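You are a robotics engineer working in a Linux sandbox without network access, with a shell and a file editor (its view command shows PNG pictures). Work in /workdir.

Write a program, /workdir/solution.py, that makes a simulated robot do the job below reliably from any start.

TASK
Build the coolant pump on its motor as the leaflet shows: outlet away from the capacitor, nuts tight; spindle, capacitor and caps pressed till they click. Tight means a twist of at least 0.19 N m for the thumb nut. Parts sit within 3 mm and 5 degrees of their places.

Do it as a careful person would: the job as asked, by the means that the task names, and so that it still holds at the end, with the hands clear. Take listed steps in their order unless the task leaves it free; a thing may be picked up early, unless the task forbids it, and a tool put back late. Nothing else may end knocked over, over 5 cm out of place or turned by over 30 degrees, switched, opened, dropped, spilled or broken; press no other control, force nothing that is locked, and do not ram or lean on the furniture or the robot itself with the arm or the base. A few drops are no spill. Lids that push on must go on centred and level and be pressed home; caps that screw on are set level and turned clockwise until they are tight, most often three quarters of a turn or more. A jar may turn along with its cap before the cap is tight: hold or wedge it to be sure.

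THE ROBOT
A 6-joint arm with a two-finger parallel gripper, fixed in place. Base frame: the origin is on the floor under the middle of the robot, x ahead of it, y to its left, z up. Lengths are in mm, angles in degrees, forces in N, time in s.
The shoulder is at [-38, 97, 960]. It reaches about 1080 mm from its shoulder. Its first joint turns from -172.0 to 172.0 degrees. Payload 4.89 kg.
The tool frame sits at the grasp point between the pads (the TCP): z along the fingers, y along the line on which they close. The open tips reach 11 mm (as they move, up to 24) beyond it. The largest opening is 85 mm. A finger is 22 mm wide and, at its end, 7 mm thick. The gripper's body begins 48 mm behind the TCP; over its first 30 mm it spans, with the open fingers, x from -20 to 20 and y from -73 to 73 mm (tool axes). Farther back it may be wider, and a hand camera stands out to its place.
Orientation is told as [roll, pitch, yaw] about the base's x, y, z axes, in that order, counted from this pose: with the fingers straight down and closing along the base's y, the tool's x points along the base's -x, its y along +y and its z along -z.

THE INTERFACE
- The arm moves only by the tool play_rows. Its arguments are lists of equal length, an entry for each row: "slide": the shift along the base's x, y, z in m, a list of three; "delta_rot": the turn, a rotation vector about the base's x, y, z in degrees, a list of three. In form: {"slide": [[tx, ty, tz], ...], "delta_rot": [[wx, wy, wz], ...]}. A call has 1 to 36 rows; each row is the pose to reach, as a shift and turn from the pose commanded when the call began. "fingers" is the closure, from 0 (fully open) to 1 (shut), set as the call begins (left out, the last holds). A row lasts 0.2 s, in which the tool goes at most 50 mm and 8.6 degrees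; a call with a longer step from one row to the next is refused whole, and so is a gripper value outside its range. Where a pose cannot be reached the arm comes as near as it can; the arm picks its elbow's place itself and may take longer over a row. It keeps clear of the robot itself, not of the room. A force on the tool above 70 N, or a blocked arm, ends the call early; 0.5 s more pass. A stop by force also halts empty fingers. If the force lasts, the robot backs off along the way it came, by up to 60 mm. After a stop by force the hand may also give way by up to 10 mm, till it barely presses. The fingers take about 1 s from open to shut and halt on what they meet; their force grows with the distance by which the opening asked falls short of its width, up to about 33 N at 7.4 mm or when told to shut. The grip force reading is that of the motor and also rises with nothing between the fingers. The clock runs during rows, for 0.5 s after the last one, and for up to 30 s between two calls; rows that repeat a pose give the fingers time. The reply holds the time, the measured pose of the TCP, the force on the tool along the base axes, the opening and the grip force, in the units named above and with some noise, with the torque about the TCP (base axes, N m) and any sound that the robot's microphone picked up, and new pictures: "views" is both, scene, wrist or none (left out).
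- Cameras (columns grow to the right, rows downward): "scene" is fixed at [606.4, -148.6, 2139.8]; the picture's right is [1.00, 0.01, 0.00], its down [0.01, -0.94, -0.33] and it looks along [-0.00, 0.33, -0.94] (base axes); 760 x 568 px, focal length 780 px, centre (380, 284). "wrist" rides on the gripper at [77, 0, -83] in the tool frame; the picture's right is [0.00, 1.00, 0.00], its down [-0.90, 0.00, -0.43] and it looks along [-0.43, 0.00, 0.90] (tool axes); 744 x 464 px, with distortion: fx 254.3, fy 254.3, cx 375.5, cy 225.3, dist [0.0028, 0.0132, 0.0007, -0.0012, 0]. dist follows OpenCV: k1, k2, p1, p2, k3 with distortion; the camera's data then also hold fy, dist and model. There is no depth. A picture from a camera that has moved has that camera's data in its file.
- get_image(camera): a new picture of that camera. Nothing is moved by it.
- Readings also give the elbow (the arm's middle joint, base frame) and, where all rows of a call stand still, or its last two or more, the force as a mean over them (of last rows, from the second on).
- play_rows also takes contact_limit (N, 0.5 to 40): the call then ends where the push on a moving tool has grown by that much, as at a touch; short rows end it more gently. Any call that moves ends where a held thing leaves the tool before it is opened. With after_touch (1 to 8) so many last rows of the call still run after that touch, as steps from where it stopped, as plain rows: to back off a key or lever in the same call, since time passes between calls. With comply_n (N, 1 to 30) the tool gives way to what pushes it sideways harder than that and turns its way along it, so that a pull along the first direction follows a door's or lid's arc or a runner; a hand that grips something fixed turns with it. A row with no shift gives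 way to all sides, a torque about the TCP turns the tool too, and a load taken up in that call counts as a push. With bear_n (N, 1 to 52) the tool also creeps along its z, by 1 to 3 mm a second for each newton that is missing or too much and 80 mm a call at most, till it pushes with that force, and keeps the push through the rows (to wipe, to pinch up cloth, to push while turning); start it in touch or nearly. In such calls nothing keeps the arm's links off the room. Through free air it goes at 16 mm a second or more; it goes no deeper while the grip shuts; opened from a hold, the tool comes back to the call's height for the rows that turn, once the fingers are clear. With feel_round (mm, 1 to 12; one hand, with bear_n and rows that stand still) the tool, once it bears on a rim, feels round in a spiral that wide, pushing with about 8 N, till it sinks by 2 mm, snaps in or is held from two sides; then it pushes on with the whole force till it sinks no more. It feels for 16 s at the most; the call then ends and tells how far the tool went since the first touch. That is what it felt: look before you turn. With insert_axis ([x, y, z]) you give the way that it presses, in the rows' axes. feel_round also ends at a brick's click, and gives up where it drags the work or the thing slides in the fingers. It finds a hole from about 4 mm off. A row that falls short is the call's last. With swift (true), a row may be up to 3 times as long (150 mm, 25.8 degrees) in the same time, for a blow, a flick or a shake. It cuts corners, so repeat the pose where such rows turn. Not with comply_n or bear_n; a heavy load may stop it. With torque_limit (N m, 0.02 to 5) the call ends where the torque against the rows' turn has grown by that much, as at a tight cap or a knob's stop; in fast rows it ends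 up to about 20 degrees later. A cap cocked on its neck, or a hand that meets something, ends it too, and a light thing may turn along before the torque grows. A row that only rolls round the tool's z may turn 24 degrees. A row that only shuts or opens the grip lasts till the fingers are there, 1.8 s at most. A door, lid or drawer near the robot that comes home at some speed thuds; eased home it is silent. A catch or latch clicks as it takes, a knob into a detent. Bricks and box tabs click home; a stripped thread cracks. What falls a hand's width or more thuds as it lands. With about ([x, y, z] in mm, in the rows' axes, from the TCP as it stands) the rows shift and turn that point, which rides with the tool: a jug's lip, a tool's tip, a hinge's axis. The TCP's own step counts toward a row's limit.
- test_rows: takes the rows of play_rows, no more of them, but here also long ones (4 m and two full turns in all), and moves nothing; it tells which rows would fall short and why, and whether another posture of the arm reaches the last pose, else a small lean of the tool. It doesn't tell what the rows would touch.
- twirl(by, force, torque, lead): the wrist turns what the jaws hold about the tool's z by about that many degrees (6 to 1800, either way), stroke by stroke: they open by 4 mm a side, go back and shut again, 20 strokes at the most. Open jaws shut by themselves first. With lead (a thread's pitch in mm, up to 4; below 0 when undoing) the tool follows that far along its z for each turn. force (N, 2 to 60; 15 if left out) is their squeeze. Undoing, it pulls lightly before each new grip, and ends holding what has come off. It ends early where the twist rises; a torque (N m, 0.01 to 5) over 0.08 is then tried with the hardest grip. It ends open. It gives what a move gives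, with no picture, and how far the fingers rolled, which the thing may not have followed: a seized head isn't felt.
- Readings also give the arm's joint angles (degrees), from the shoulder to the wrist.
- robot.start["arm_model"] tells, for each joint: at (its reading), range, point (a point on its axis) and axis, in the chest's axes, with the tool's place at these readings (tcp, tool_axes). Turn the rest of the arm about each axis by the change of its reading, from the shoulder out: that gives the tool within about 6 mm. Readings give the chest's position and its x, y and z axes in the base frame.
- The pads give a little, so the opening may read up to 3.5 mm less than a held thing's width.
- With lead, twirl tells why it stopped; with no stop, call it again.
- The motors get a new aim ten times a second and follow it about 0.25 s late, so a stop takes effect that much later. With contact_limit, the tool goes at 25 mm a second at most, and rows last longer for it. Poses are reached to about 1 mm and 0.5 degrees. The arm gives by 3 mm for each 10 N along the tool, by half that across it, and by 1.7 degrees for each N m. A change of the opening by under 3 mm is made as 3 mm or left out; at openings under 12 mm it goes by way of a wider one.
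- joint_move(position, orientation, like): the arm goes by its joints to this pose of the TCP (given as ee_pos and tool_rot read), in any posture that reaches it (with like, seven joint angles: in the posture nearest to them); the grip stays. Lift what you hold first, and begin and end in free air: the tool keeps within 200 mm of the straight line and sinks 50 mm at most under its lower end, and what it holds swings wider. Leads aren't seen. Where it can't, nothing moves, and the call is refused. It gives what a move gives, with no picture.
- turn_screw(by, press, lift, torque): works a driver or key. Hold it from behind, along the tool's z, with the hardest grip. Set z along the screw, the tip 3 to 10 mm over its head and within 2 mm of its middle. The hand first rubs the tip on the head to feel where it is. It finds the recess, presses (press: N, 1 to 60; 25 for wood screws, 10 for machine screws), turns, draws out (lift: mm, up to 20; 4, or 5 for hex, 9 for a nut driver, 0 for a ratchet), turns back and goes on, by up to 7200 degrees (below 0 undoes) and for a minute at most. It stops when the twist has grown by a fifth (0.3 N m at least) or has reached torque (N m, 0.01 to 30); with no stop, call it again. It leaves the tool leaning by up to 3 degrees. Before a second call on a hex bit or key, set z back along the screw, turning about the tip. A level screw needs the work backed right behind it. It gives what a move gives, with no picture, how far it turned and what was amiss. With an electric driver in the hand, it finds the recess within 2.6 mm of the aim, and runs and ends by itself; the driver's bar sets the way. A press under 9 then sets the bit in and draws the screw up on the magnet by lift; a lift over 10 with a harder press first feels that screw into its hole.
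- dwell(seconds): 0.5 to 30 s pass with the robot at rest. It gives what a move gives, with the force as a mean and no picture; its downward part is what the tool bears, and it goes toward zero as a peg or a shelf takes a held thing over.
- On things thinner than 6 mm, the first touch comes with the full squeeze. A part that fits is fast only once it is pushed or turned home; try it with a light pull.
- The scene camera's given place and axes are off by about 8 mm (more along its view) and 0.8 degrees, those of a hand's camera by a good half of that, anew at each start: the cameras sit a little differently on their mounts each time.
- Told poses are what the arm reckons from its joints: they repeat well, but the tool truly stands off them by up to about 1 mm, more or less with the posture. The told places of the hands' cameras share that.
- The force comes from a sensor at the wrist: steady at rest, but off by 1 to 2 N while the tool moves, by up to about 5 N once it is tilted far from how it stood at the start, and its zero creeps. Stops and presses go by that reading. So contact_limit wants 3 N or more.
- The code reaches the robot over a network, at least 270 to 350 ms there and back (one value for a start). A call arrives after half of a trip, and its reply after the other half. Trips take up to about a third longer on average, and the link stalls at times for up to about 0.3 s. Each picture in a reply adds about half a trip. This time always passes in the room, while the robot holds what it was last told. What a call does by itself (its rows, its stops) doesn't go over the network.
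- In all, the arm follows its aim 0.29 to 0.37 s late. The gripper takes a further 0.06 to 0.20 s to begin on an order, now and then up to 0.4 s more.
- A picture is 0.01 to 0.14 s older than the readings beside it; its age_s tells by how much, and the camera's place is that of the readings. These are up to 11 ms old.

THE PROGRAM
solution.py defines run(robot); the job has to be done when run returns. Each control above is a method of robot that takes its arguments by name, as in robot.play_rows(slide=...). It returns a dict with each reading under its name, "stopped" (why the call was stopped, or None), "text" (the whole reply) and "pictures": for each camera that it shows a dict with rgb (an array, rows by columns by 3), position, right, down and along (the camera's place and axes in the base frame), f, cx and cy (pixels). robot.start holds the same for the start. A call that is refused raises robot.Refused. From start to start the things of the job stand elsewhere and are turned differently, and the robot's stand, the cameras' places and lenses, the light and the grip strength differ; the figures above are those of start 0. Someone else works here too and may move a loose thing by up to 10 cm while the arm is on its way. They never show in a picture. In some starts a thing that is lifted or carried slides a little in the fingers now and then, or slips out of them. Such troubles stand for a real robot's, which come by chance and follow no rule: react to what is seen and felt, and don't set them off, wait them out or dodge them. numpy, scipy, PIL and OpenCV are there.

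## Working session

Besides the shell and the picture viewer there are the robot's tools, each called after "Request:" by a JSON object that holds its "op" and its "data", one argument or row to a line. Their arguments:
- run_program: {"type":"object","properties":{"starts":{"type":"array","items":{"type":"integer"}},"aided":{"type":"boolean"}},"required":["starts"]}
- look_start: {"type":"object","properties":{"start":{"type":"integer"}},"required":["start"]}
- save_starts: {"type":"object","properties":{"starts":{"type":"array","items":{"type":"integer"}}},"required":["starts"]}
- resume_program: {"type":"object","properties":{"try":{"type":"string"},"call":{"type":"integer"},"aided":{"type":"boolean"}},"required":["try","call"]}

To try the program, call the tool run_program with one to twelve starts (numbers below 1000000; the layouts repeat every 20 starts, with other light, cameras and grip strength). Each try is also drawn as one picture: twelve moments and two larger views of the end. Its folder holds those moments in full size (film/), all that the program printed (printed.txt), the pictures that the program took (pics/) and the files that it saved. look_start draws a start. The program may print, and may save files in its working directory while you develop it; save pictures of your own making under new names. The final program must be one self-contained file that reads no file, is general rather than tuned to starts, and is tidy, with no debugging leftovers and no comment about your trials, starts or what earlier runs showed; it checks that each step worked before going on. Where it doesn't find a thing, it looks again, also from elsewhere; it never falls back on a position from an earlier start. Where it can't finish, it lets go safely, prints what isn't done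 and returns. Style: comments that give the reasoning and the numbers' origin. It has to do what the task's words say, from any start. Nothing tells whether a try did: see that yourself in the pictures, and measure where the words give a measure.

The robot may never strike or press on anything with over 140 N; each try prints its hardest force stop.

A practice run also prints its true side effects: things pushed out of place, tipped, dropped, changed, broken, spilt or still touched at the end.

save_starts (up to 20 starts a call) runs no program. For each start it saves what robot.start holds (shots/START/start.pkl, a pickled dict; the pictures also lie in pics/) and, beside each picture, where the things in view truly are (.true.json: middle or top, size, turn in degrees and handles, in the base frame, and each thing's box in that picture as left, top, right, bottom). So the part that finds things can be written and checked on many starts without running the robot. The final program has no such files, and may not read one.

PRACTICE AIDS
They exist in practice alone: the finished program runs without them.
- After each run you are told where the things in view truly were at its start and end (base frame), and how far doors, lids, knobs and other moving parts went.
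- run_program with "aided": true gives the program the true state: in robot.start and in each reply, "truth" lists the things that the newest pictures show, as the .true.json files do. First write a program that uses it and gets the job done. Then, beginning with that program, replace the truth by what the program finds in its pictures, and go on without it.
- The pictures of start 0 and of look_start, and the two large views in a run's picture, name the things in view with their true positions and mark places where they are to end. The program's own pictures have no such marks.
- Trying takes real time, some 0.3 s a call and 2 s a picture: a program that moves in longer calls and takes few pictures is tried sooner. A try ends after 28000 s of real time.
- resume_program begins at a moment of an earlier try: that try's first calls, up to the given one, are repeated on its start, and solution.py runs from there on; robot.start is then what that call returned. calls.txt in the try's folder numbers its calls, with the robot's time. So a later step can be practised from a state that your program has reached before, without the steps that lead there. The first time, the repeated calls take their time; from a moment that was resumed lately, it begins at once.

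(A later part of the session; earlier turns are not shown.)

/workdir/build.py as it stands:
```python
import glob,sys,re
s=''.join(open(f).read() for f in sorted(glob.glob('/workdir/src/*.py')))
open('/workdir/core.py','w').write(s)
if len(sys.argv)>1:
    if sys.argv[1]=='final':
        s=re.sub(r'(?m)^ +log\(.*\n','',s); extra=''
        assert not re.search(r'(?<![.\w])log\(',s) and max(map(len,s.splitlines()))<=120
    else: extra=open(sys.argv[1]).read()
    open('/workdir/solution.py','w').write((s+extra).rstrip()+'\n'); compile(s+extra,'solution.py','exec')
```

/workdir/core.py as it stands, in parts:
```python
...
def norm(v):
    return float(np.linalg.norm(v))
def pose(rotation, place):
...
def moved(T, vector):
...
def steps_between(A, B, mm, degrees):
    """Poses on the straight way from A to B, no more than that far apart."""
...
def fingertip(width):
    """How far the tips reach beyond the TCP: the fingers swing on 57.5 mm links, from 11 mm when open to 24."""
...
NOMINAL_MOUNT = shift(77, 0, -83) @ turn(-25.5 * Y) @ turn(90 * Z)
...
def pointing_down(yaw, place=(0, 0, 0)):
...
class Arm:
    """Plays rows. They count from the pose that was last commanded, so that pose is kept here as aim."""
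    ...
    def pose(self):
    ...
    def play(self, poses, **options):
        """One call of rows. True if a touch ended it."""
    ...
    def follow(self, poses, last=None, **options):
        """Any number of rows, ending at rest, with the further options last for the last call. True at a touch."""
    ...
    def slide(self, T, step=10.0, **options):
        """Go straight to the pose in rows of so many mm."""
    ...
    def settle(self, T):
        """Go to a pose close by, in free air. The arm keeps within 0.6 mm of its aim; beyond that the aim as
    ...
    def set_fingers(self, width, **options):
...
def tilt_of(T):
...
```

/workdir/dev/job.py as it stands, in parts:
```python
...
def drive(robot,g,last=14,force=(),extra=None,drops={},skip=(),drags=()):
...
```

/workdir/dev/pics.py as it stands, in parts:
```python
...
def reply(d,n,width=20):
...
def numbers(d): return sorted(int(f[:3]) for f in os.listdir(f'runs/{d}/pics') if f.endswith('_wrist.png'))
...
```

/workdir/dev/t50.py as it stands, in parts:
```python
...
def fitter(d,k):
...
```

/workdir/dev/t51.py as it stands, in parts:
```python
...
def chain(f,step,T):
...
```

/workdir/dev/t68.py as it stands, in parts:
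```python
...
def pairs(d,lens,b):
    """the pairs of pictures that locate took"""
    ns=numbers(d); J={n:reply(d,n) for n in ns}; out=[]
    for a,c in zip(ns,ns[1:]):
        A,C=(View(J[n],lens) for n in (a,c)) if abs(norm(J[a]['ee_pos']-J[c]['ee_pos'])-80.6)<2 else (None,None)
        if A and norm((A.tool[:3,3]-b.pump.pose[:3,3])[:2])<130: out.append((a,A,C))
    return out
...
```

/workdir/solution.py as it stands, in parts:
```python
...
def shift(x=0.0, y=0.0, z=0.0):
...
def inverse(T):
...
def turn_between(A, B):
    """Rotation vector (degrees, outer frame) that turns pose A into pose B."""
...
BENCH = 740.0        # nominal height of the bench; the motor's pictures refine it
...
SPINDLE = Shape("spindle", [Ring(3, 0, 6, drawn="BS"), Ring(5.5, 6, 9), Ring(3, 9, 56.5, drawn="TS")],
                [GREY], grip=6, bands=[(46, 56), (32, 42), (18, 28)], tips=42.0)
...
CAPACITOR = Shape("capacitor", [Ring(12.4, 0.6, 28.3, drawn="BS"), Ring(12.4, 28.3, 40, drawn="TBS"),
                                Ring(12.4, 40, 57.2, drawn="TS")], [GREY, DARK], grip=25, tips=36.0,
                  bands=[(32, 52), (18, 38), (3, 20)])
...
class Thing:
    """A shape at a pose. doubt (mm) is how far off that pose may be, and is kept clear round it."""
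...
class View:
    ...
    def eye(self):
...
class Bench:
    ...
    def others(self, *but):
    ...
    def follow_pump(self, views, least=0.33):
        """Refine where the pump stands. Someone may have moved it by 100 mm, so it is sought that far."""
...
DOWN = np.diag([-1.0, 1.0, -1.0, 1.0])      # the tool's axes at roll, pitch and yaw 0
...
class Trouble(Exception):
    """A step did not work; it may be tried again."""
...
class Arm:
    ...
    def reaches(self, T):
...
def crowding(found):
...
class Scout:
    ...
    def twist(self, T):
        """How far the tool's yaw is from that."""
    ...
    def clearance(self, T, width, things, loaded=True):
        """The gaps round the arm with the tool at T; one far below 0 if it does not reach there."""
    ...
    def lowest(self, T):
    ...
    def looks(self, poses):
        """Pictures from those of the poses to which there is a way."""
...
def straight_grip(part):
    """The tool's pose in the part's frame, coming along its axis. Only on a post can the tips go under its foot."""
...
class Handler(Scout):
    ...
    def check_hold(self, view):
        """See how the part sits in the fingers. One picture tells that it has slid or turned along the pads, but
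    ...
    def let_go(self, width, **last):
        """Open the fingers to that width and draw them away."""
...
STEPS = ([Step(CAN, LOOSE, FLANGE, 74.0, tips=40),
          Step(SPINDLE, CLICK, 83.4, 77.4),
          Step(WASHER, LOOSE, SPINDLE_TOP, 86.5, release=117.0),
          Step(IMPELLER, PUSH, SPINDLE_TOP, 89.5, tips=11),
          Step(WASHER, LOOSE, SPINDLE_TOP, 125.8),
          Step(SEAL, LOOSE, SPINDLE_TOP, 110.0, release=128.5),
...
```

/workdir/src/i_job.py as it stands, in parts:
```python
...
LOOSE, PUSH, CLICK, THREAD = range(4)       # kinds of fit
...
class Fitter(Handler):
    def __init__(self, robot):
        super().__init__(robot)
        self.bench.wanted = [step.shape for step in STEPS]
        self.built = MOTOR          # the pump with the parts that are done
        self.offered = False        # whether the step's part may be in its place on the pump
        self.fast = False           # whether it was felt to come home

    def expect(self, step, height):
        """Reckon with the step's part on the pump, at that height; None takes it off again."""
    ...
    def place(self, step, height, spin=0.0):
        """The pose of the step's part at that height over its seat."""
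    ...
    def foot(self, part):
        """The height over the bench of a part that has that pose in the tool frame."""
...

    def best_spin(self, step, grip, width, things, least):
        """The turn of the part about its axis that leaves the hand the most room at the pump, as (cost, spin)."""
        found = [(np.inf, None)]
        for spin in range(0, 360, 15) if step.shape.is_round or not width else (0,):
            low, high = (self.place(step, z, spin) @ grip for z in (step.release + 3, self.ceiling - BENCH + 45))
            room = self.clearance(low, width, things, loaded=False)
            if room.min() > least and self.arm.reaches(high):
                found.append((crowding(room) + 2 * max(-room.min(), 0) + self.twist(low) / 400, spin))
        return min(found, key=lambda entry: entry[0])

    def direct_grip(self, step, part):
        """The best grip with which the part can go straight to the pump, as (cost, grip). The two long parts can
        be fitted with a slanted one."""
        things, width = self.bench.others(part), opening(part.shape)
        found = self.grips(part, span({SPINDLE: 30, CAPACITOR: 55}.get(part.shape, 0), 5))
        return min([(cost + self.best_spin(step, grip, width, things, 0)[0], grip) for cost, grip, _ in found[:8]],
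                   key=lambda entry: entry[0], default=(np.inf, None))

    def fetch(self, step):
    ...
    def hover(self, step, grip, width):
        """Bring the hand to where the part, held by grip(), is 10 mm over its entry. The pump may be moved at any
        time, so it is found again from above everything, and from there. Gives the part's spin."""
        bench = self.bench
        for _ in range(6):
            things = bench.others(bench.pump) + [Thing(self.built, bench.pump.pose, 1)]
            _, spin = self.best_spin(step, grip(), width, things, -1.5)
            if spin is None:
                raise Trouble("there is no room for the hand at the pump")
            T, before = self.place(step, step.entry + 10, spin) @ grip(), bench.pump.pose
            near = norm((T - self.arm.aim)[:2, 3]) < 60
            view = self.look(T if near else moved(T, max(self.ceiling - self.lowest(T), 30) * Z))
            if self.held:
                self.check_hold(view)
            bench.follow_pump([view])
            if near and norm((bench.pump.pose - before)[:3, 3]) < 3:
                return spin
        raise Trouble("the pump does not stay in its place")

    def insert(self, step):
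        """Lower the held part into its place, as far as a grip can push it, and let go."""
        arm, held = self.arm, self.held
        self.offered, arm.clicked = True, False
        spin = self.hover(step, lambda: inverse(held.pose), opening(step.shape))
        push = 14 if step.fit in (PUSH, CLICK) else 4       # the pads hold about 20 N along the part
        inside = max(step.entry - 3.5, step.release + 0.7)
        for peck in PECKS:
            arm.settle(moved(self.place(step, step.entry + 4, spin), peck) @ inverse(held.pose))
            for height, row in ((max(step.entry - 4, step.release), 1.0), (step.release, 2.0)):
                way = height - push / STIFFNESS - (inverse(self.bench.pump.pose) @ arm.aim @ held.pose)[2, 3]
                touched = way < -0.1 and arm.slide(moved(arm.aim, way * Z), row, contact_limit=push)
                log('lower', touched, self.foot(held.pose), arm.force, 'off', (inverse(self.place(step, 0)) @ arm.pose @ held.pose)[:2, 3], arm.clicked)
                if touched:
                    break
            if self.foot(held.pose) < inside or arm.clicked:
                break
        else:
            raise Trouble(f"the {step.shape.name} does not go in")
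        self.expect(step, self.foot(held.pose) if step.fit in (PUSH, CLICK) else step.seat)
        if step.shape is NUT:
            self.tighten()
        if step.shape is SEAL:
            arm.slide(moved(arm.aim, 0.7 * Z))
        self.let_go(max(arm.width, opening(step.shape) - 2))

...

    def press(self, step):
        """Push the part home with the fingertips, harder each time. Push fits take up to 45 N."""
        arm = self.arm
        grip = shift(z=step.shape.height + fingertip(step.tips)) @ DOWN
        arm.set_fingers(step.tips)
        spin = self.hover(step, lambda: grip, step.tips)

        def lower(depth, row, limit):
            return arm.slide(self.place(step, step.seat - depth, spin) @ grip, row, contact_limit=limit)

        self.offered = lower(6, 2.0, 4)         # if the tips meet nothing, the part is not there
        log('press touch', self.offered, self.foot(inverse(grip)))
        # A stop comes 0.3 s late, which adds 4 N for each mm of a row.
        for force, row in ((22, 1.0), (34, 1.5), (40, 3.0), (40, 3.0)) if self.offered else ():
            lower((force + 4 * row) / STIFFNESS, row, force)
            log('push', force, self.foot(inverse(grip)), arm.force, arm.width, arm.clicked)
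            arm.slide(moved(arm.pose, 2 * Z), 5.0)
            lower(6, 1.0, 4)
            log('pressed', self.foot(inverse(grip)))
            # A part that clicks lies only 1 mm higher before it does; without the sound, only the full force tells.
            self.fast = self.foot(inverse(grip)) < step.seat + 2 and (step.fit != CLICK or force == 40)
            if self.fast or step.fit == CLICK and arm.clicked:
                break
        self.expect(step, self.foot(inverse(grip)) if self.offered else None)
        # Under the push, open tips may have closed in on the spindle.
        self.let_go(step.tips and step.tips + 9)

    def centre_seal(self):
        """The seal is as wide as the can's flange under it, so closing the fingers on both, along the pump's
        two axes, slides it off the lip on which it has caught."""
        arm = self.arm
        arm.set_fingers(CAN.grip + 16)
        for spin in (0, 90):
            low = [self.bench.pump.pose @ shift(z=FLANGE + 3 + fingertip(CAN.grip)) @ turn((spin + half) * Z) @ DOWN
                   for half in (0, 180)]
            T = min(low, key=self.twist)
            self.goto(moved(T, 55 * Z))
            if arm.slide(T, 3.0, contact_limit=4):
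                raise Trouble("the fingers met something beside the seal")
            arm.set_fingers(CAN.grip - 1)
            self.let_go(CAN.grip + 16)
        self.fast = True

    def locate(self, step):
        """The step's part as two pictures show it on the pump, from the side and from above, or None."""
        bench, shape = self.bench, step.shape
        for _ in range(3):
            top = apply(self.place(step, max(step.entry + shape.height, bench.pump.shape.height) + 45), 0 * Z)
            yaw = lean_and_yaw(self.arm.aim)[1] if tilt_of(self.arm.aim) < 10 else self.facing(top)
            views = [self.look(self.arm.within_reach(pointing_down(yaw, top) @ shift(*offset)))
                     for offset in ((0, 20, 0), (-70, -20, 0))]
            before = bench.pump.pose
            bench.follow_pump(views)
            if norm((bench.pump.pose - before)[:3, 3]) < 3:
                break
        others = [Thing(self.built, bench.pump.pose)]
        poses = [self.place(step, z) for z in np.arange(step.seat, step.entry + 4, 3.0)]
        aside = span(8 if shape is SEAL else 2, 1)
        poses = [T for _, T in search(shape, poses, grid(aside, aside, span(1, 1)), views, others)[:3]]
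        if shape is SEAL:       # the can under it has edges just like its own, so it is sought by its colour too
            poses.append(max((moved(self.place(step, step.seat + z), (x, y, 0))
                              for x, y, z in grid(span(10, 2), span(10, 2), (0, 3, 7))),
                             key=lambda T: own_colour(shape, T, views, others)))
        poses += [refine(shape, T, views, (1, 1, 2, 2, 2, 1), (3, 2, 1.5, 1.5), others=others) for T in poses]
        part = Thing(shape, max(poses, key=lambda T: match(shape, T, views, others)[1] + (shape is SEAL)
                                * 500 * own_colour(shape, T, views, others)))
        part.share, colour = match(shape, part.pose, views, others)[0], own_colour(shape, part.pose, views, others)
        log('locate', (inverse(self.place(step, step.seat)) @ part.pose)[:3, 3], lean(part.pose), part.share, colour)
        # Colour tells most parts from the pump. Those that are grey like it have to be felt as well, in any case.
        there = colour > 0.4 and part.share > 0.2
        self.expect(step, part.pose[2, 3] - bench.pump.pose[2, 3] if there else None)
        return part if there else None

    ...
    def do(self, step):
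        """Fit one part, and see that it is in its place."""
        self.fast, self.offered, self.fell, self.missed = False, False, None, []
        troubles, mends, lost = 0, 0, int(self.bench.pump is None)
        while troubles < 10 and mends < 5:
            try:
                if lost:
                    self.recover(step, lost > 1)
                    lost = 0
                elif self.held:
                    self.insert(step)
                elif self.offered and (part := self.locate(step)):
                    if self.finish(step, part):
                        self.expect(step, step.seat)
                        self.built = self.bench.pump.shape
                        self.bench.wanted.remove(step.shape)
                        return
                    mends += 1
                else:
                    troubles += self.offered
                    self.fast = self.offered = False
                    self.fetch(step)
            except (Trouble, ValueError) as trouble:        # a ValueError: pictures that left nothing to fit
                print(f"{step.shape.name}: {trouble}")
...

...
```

```bash
cd /workdir && python3 - <<'E'
from dev.pics import *
d='033_start104'
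for n in numbers(d)[-110:-20]:
    r=reply(d,n); j=r['pictures']['wrist']; axes=np.c_[j['right'],j['down'],j['along']]@NOMINAL_MOUNT[:3,:3].T
    T=pose(axes,r['ee_pos'])
    if norm(r['ee_pos'][:2]-(470,490))<130 and r['ee_pos'][2]<1040: print(n,r['ee_pos'].round().astype(int),round(tilt_of(T)),end=' | ')
E
```

```text
535 [453 458 985] 0 | 536 [453 458 954] 0 | 542 [437 469 978] 0 | 543 [510 502 978] 0 | 545 [453 458 996] 0 | 546 [453 458 967] 0 | 556 [439 472 978] 0 | 557 [517 493 977] 0 | 631 [488 518 983] 0 | 633 [488 518 953] 0 | 639 [473 532 977] 0 | 640 [550 555 977] 0 | 642 [488 518 996] 0 | 643 [488 518 966] 0 | 650 [474 533 977] 0 | 
```

```bash
cd /workdir && ls runs/033_start104/pics | grep wrist.png | tail -42 | cut -c1-3 | tr '\n' ' '; echo; tail -82 runs/033_start104/calls.txt | awk '{printf "%s:%s ", $1,$2}'; echo; head -3 runs/033_start104/calls.txt; cat runs/027_start41/replies.txt | tail -5 | cut -c1-200; awk '/== state/{k=$5} k==12' runs/027_start41/log.txt | tail -14 | cut -c1-130
```

```text
594 597 598 599 601 603 605 609 613 614 621 622 623 625 630 631 633 639 640 642 643 650 651 653 654 655 659 663 664 671 672 673 678 683 684 686 692 693 695 696 706 707 
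562:3212.6 563:3214.3 564:3218.1 565:3220.2 566:3223.4 567:3251.6 568:3253.9 569:3256.1 570:3260.4 571:3262.9 572:3265.2 573:3268.3 574:3270.3 575:3272.6 576:3275.5 577:3277.7 578:3280.0 579:3283.8 580:3287.6 581:3289.3 582:3291.3 583:3293.2 584:3296.2 585:3298.2 586:3300.5 587:3307.6 588:3312.6 589:3318.6 590:3322.9 591:3333.9 592:3342.3 593:3344.2 594:3351.3 595:3354.0 596:3357.7 597:3359.8 598:3363.2 599:3381.9 600:3384.7 601:3388.7 602:3390.4 603:3392.3 604:3395.3 605:3402.1 606:3408.7 607:3414.8 608:3419.1 609:3423.1 610:3431.4 611:3432.7 612:3440.0 613:3442.7 614:3444.4 615:3448.1 616:3450.2 617:3453.5 618:3479.5 619:3481.7 620:3486.4 621:3488.9 622:3493.2 623:3495.4 624:3497.5 625:3500.7 626:3504.6 627:3506.9 628:3509.9 629:3512.1 630:3515.7 631:3519.4 632:3522.6 633:3524.3 634:3526.6 635:3530.5 636:3532.2 637:3534.0 638:3535.8 639:3538.9 640:3540.8 641:3543.1 642:3546.2 643:3549.4 
1 1.6 s play_rows
2 4.2 s play_rows
3 7.3 s play_rows
[323] twirl ee_pos: [478.3, 440.0, 914.7] | gripper_width: 36.5 | stopped: the twist at the wrist rose to the torque asked for
[340] play_rows ee_pos: [666.3, -60.3, 892.5] | gripper_width: 0.0 | heard: thud | stopped in row 2: the held thing left the tool; the commanded pose is now the measured one
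[379] play_rows ee_pos: [528.4, 448.6, 945.4] | gripper_width: 0.0 | heard: snap
[401] play_rows ee_pos: [570.5, 504.7, 931.4] | gripper_width: 33.6 | heard: snap
[451] play_rows ee_pos: [475.1, 374.9, 902.5] | gripper_width: 0.0 | heard: snap | stops so far: 1, the hardest at 70 N | stopped in row 4: the force on the tool passed its limit at 70 N (the readings
[400 2187] lower False 164.79 [-1.  -1.1 11.4] off [ 0.6 -0.5] 0
[404 2196] pump d [0. 0. 0.] 0.04 sh 0.66
[404 2196] locate [ 0.5 -0.2  1. ] 1.05 0.79 1.00
[406 2201] pump d [ 0.1 -0.  -0. ] -0.05 sh 0.72
[407 2203] pump d [-0.2 -0.1 -0. ] 0.01 sh 0.68
[408 2207] press touch 166.50
[409 2212] bear 25  [-4.8 -2.5 22.9] 0.00 3
[411 2215] pressed 25 166.50 0.00 0
[412 2220] bear 38  [-6.2 -3.3 33.9] 0.00 3
[414 2223] pressed 38 166.50 0.00 0
[415 2228] bear 52  [-7.5 -4.3 45.1] 0.00 3
[417 2232] pressed 52 166.30 0.00 0
[421 2240] pump d [ 0.1  0.1 -0. ] -0.02 sh 0.68
[421 2240] locate [ 0.4 -0.2  0.9] 1.01 0.78 1.00
```

```bash
cd /workdir && python3 -m dev.pics 033_start104 630 660 "(70,0,175)" 30
```

```text
(no output)
```

View /workdir/v/a.png

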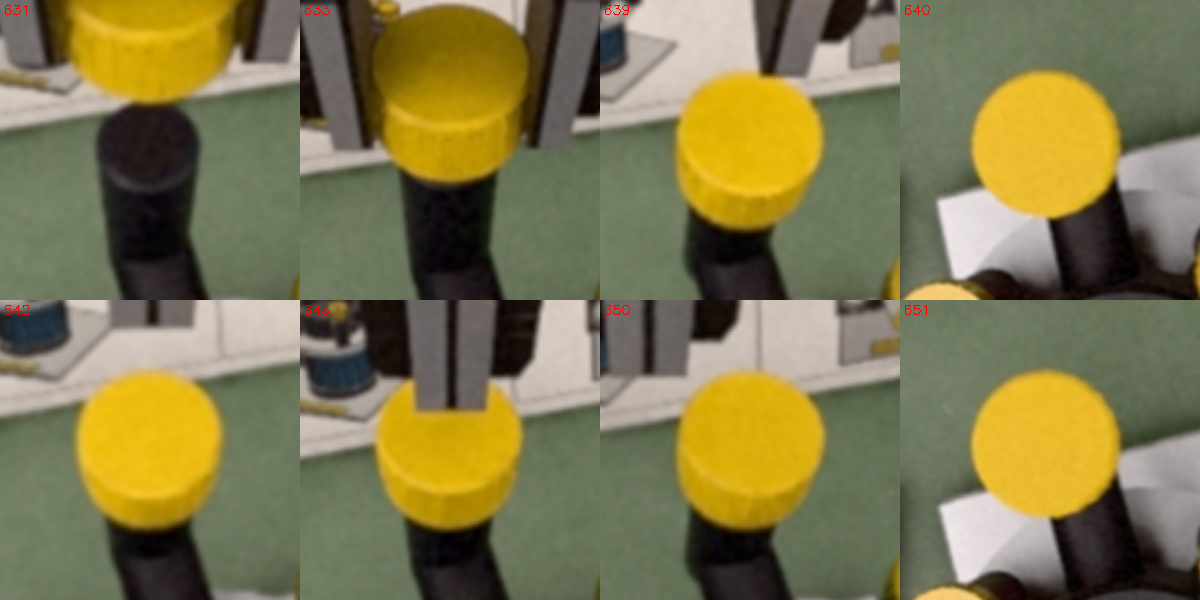

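```bash
cd /workdir && cat > dev/d_pull.py <<'E'

def log(*a): pass
def run(robot):
    np.set_printoptions(precision=1,suppress=True)
    arm=Arm(robot)
    def say(w): print(w,'z %.1f'%arm.pose[2,3],arm.force,'w',arm.width,[l for l in arm.reply['text'].splitlines() if l.startswith('heard')],[t['centre'] for t in arm.reply.get('truth') or [] if t['name']=='port cap'])
    for xy in ((487,518),(452,457)):
        arm.set_fingers(40)
        arm.follow(steps_between(arm.aim,pointing_down(60,(*xy,1000)),30,5))
        T=pointing_down(60,(*xy,740+165+3+fingertip(28))); arm.settle(moved(T,30*Z)); arm.slide(T,3.0,contact_limit=4); say('down')
        arm.set_fingers(0); arm.play([arm.aim]*3); say('shut')
        for d in (1,2,2.5):
            arm.slide(moved(T,d*Z),0.5); say(f'pull {d}')
        arm.slide(T,0.5); arm.set_fingers(40); arm.slide(moved(T,45*Z),5.0,last={'views':'wrist'}); say('up')
    arm.set_fingers(0); T=pointing_down(60,(487,518,740+165+15.7+fingertip(0))); arm.settle(moved(T,12*Z)); arm.slide(moved(T,-4*Z),1.0,contact_limit=4); say('touch'); A=arm.aim
    for d in (6,10,14,17,19):
        arm.slide(moved(A,-d*Z),2.0); say(f'push {d}')
    arm.slide(moved(A,45*Z),5.0,last={'views':'wrist'}); say('up')
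E
python3 build.py dev/d_pull.py
```

```text
(no output)
```

Request:
{"op": "resume_program", "data": {
  "try": "033_start104",
  "call": 643,
  "aided": true
}}

```text
start 104: the program ran to its end; ended at 3638 s after 34 calls; force stops 0; side effects: none; picture: runs/035_start104/film.png
truly, at the start (base frame, mm): pump motor middle [443.0, 442.0, 816.0], turned 60.0 degrees; magnet can middle [206.0, 433.0, 760.0], turned -154.0 degrees; thrust washer middle [249.0, 488.0, 761.0], turned -49.0 degrees; magnet impeller middle [282.0, 816.0, 758.0], turned -38.0 degrees; thrust washer middle [210.0, 533.0, 761.0], turned -49.0 degrees; casing seal middle [282.0, 656.0, 762.0], turned -49.0 degrees; pump casing middle [758.0, 258.0, 784.0], turned 98.0 degrees; ceramic spindle middle [294.0, 527.0, 782.0], turned -49.0 degrees; thumb nut middle [369.0, 316.0, 747.0], turned -12.0 degrees; thumb nut middle [361.0, 246.0, 747.0], turned 151.0 degrees; thumb nut middle [530.0, 58.0, 747.0], turned 7.0 degrees; thumb nut middle [411.0, 168.0, 747.0], turned 40.0 degrees; port cap middle [557.0, 344.0, 748.0], turned -94.0 degrees; port cap middle [424.0, 228.0, 748.0], turned -143.0 degrees; motor capacitor middle [368.0, 702.0, 752.0], turned 83.0 degrees; parts board middle [620.0, 206.0, 748.0], turned -49.0 degrees
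truly, at the end (base frame, mm): pump motor middle [443.0, 442.0, 816.0], turned 60.0 degrees; pump casing middle [461.0, 473.0, 881.0], turned 60.0 degrees; thumb nut middle [439.0, 505.0, 891.0], turned -7.0 degrees; thumb nut middle [464.0, 408.0, 891.0], turned 160.0 degrees; thumb nut middle [403.0, 444.0, 891.0], turned 34.0 degrees; thumb nut middle [500.0, 470.0, 891.0], turned 52.0 degrees; port cap middle [487.0, 518.0, 914.0], turned -65.0 degrees; port cap middle [452.0, 457.0, 913.0], turned -113.0 degrees; motor capacitor middle [406.0, 379.0, 849.0], turned 89.0 degrees; leaflet middle [614.0, 680.0, 873.0], turned -34.0 degrees; parts board middle [267.0, 582.0, 761.0], turned -49.0 degrees; parts board middle [620.0, 206.0, 748.0], turned -49.0 degrees
down z 931.8 [-0.1 -1.1 -2.1] w 39.9 [] [[487.0, 518.0, 914.0], [452.0, 457.0, 913.0]]
shut z 931.9 [-0.7 -0.8 -1.4] w 28.1 [] [[487.0, 518.0, 914.0], [452.0, 457.0, 913.0]]
pull 1 z 932.0 [-0.1 -1.1 -2.2] w 28.1 [] [[487.0, 518.0, 914.0], [452.0, 457.0, 913.0]]
pull 2 z 932.0 [-0.2 -1.6 -7.3] w 28.1 [] [[487.0, 518.0, 914.0], [452.0, 457.0, 913.0]]
pull 2.5 z 932.0 [-0.5 -1.8 -8.1] w 28.1 [] [[487.0, 518.0, 914.0], [452.0, 457.0, 913.0]]
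up z 977.1 [-0.2 -0.9 -2.4] w 39.9 [] [[487.0, 518.0, 914.0], [452.0, 457.0, 913.0]]
down z 931.9 [-0.3 -0.2 -2.6] w 39.9 [] [[487.0, 518.0, 914.0], [452.0, 457.0, 913.0]]
shut z 932.0 [-1.6  1.1 -2.4] w 27.7 [] [[487.0, 518.0, 914.0], [452.0, 457.0, 913.0]]
pull 1 z 932.0 [-0.6  3.4 -2.6] w 27.7 [] [[487.0, 518.0, 914.0], [452.0, 457.0, 913.0]]
pull 2 z 932.0 [-0.1  4.  -4.8] w 27.7 [] [[487.0, 518.0, 914.0], [452.0, 457.0, 913.0]]
pull 2.5 z 932.0 [-0.1  4.  -4.9] w 27.7 [] [[487.0, 518.0, 914.0], [452.0, 457.0, 913.0]]
up z 976.8 [-0.6 -0.3 -2.5] w 39.5 [] [[487.0, 518.0, 914.0], [452.0, 457.0, 913.0]]
touch z 946.6 [ 0.3 -0.5 -0.9] w 0.0 [] [[487.0, 518.0, 914.0], [452.0, 457.0, 913.0]]
push 6 z 946.3 [-1.7 -1.8 10.5] w 0.0 [] [[487.0, 518.0, 914.0], [452.0, 457.0, 913.0]]
push 10 z 946.1 [-2.9 -2.8 18.7] w 0.0 [] [[487.0, 518.0, 914.0], [452.0, 457.0, 913.0]]
push 14 z 945.9 [-3.9 -3.6 26.9] w 0.0 [] [[487.0, 518.0, 914.0], [452.0, 457.0, 913.0]]
push 17 z 945.9 [-4.5 -4.2 31.4] w 0.0 [] [[487.0, 518.0, 914.0], [452.0, 457.0, 913.0]]
push 19 z 945.9 [-5.  -4.6 35.5] w 0.0 [] [[487.0, 518.0, 914.0], [452.0, 457.0, 913.0]]
up z 991.3 [ 0.1 -0.6 -2.5] w 0.0 [] [[487.0, 518.0, 914.0], [452.0, 457.0, 913.0]]
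```

```bash
cd /workdir
python3 - <<'E'
from dev.ed import *
p='src/i_job.py'
cut(p,"    def best_spin(","    def direct_grip(",'''    def spins(self, step, grip, width, things, least):
        """The turns of the part about its axis that leave the hand room at the pump, each with its cost."""
        found = {}
        for spin in range(0, 360, 15) if step.shape.is_round or not width else (0,):
            low, high = (self.place(step, z, spin) @ grip for z in (step.release + 3, self.ceiling - BENCH + 45))
            room = self.clearance(low, width, things, loaded=False)
            if room.min() > least and self.arm.reaches(high):
                found[spin] = crowding(room) + 2 * max(-room.min(), 0) + self.twist(low) / 400
        return found

''')
sub(p,'''        return min([(cost + self.best_spin(step, grip, width, things, 0)[0], grip) for cost, grip, _ in found[:8]],
                   key=lambda entry: entry[0], default=(np.inf, None))
''','''        found = [(cost + more, grip) for cost, grip, _ in found[:8]
                 for more in self.spins(step, grip, width, things, 0).values()]
        return min(found, key=lambda entry: entry[0], default=(np.inf, None))
''')
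cut(p,"        bench = self.bench\n        for _ in range(6):\n            things = bench.others(bench.pump)","    def insert(",'''        bench, spin, barred = self.bench, None, set()
        for _ in range(10):
            things = bench.others(bench.pump) + [Thing(self.built, bench.pump.pose, 1)]
            spins = self.spins(step, grip(), width, things, -1.5)
            if spin not in spins.keys() - barred:
                spin = min(spins.keys() - barred, key=spins.get, default=None)
            if spin is None:
                raise Trouble("there is no room for the hand at the pump")
            T, before = self.place(step, step.entry + 10, spin) @ grip(), bench.pump.pose
            near = norm((T - self.arm.aim)[:2, 3]) < 60 and norm(turn_between(T, self.arm.aim)) < 20
            views = self.looks([T if near else moved(T, max(self.ceiling - self.lowest(T), 30) * Z)])
            if not views:
                barred.add(spin)
                continue
            if self.held:
                self.check_hold(views[0])
            bench.follow_pump(views)
            if near and norm((bench.pump.pose - before)[:3, 3]) < 3:
                return spin
        raise Trouble("the hand did not get to its place over the pump")

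''')
cut(p,"    def press(","    def centre_seal(",'''    def press(self, step):
        """Push the part home with the fingertips, harder and harder. Push fits take up to 45 N."""
        arm = self.arm
        grip = shift(z=step.shape.height + fingertip(step.tips)) @ DOWN
        arm.set_fingers(step.tips)
        spin = self.hover(step, lambda: grip, step.tips)
        zero, arm.clicked = arm.force[2], False
        # If the tips meet nothing, the part is not there.
        self.offered = arm.slide(self.place(step, step.seat - 6, spin) @ grip, 2.0, contact_limit=4)
        for _ in range(16 if self.offered else 0):
            force, height = arm.force[2] - zero, self.foot(inverse(grip))
            log('push', force, height, arm.width, arm.clicked)
            # A part that clicks lies only 1 mm higher before it does; without the sound, only the full force tells.
            self.fast = -3 < height - step.seat < 1.7 and force > (50 if step.fit == CLICK else 20)
            if self.fast or step.fit == CLICK and arm.clicked or force > 50 or height < step.seat - 4:
                break
            # The arm's give turns each mm into 2 to 3.3 N, so the push stays well under the robot's stop at 70 N.
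            arm.slide(moved(arm.aim, -np.clip((53 - force) / 3.3, 1, 4) * Z), 2.0)
        self.expect(step, self.foot(inverse(grip)) if self.offered else None)
        arm.slide(moved(arm.pose, 2 * Z), 5.0)
        # Under the push, open tips may have closed in on the spindle.
        self.let_go(step.tips and step.tips + 9)

''')
sub(p,'''        self.fast = False           # whether it was felt to come home
''','''        self.entered = False        # whether it was felt to go into that place
        self.fast = False           # whether it was felt to come home
''')
sub(p,'''        self.expect(step, self.foot(held.pose) if step.fit in (PUSH, CLICK) else step.seat)
''','''        self.entered = True
        self.expect(step, self.foot(held.pose) if step.fit in (PUSH, CLICK) else step.seat)
''')
sub(p,'''        # Colour tells most parts from the pump. Those that are grey like it have to be felt as well, in any case.
        there = colour > 0.4 and part.share > 0.2
''','''        # Colour tells most parts from the pump: an empty place shows none of theirs, while a washer in the can's shadow
        # may show as little as a third. Those that are grey like the pump have to be felt as well, in any case.
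        there = colour > 0.15 if self.entered else colour > 0.3 and part.share > 0.2
''')
sub(p,'''        self.fast, self.offered, self.fell, self.missed = False, False, None, []
''','''        self.offered = self.entered = self.fast = False
        self.fell, self.missed = None, []
''')
sub(p,'''                    troubles += self.offered
                    self.fast = self.offered = False
''','''                    if self.entered:
                        print(f"{step.shape.name}: it is not in its place on the pump")
                    troubles += self.offered
                    self.offered = self.entered = self.fast = False
''')
E
grep -n best_spin src/*.py dev/job.py dev/t51.py; python3 build.py final; sed -n '/def do(/,/def stand_clear/p' solution.py; cat dev/d_drop.py
```

```text
    def do(self, step):
        """Fit one part, and see that it is in its place."""
        self.offered = self.entered = self.fast = False
        self.fell, self.missed = None, []
        troubles, mends, lost = 0, 0, int(self.bench.pump is None)
        while troubles < 10 and mends < 5:
            try:
                if lost:
                    self.recover(step, lost > 1)
                    lost = 0
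                elif self.held:
                    self.insert(step)
                elif self.offered and (part := self.locate(step)):
                    if self.finish(step, part):
                        self.expect(step, step.seat)
                        self.built = self.bench.pump.shape
                        self.bench.wanted.remove(step.shape)
                        return
                    mends += 1
                else:
                    if self.entered:
                        print(f"{step.shape.name}: it is not in its place on the pump")
                    troubles += self.offered
                    self.offered = self.entered = self.fast = False
                    self.fetch(step)
            except (Trouble, ValueError) as trouble:        # a ValueError: pictures that left nothing to fit
                print(f"{step.shape.name}: {trouble}")
                troubles, lost = troubles + 1, lost + 1
        raise Trouble(f"the {step.shape.name} could not be fitted")

    def stand_clear(self):


import sys; sys.path.insert(0,'/workdir')
from dev.job import *
def run(robot):
    n=int(os.getcwd().split('start')[-1]); rng=np.random.default_rng(n)
    modes=('rise','near','carry','hover')
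    drive(robot,globals(),drops={k:(modes[(n+i)%4],rng.random()) for i,k in enumerate((0,1,2,3,5,6,7,11,13))},skip=(8,9,10,12),drags=(3,7,11,13) if n%4==0 else ())
```

```bash
cd /workdir && mkdir -p bak/src_036 && cp src/*.py bak/src_036/ && cat > dev/d_drop.py <<'E'


import sys; sys.path.insert(0,'/workdir')
from dev.job import *
def run(robot):
    n=int(os.getcwd().split('start')[-1]); rng=np.random.default_rng(n)
    modes=('rise','near','carry','hover')
    drive(robot,globals(),drops={k:(modes[(n+i)%4],rng.random()) for i,k in enumerate(((1,2,4)[n%3],5,7,11,13))},skip=(9,10),drags=(3,8,12,13) if n%4==0 else ())
E
python3 build.py dev/d_drop.py && sed -i 's/while troubles < 10/while troubles < 6/' solution.py && python3 - <<'E'
import sys; sys.path.insert(0,'/workdir')
from dev.t51 import *
f=fitter('031_start64',1); print(f.spins(STEPS[1],straight_grip(Thing(SPINDLE,np.eye(4))),13,f.bench.others(),0).keys())
p=[p for p in f.bench.parts if p.shape is CAPACITOR][0]; print(chain(f,STEPS[13],p.pose))
E
```

```text
dict_keys([0, 15, 30, 45, 60, 75, 90, 105, 120, 135, 180, 195, 210, 225, 240, 255, 270, 285, 300, 315, 330, 345])
 [lean 89 direct inf -> goal 90 cost 12.3 tilt -1 slant -90 places 11] [lean 90 direct 3.0 -> goal None cost 0.0 tilt 45 slant -45] 11s
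```

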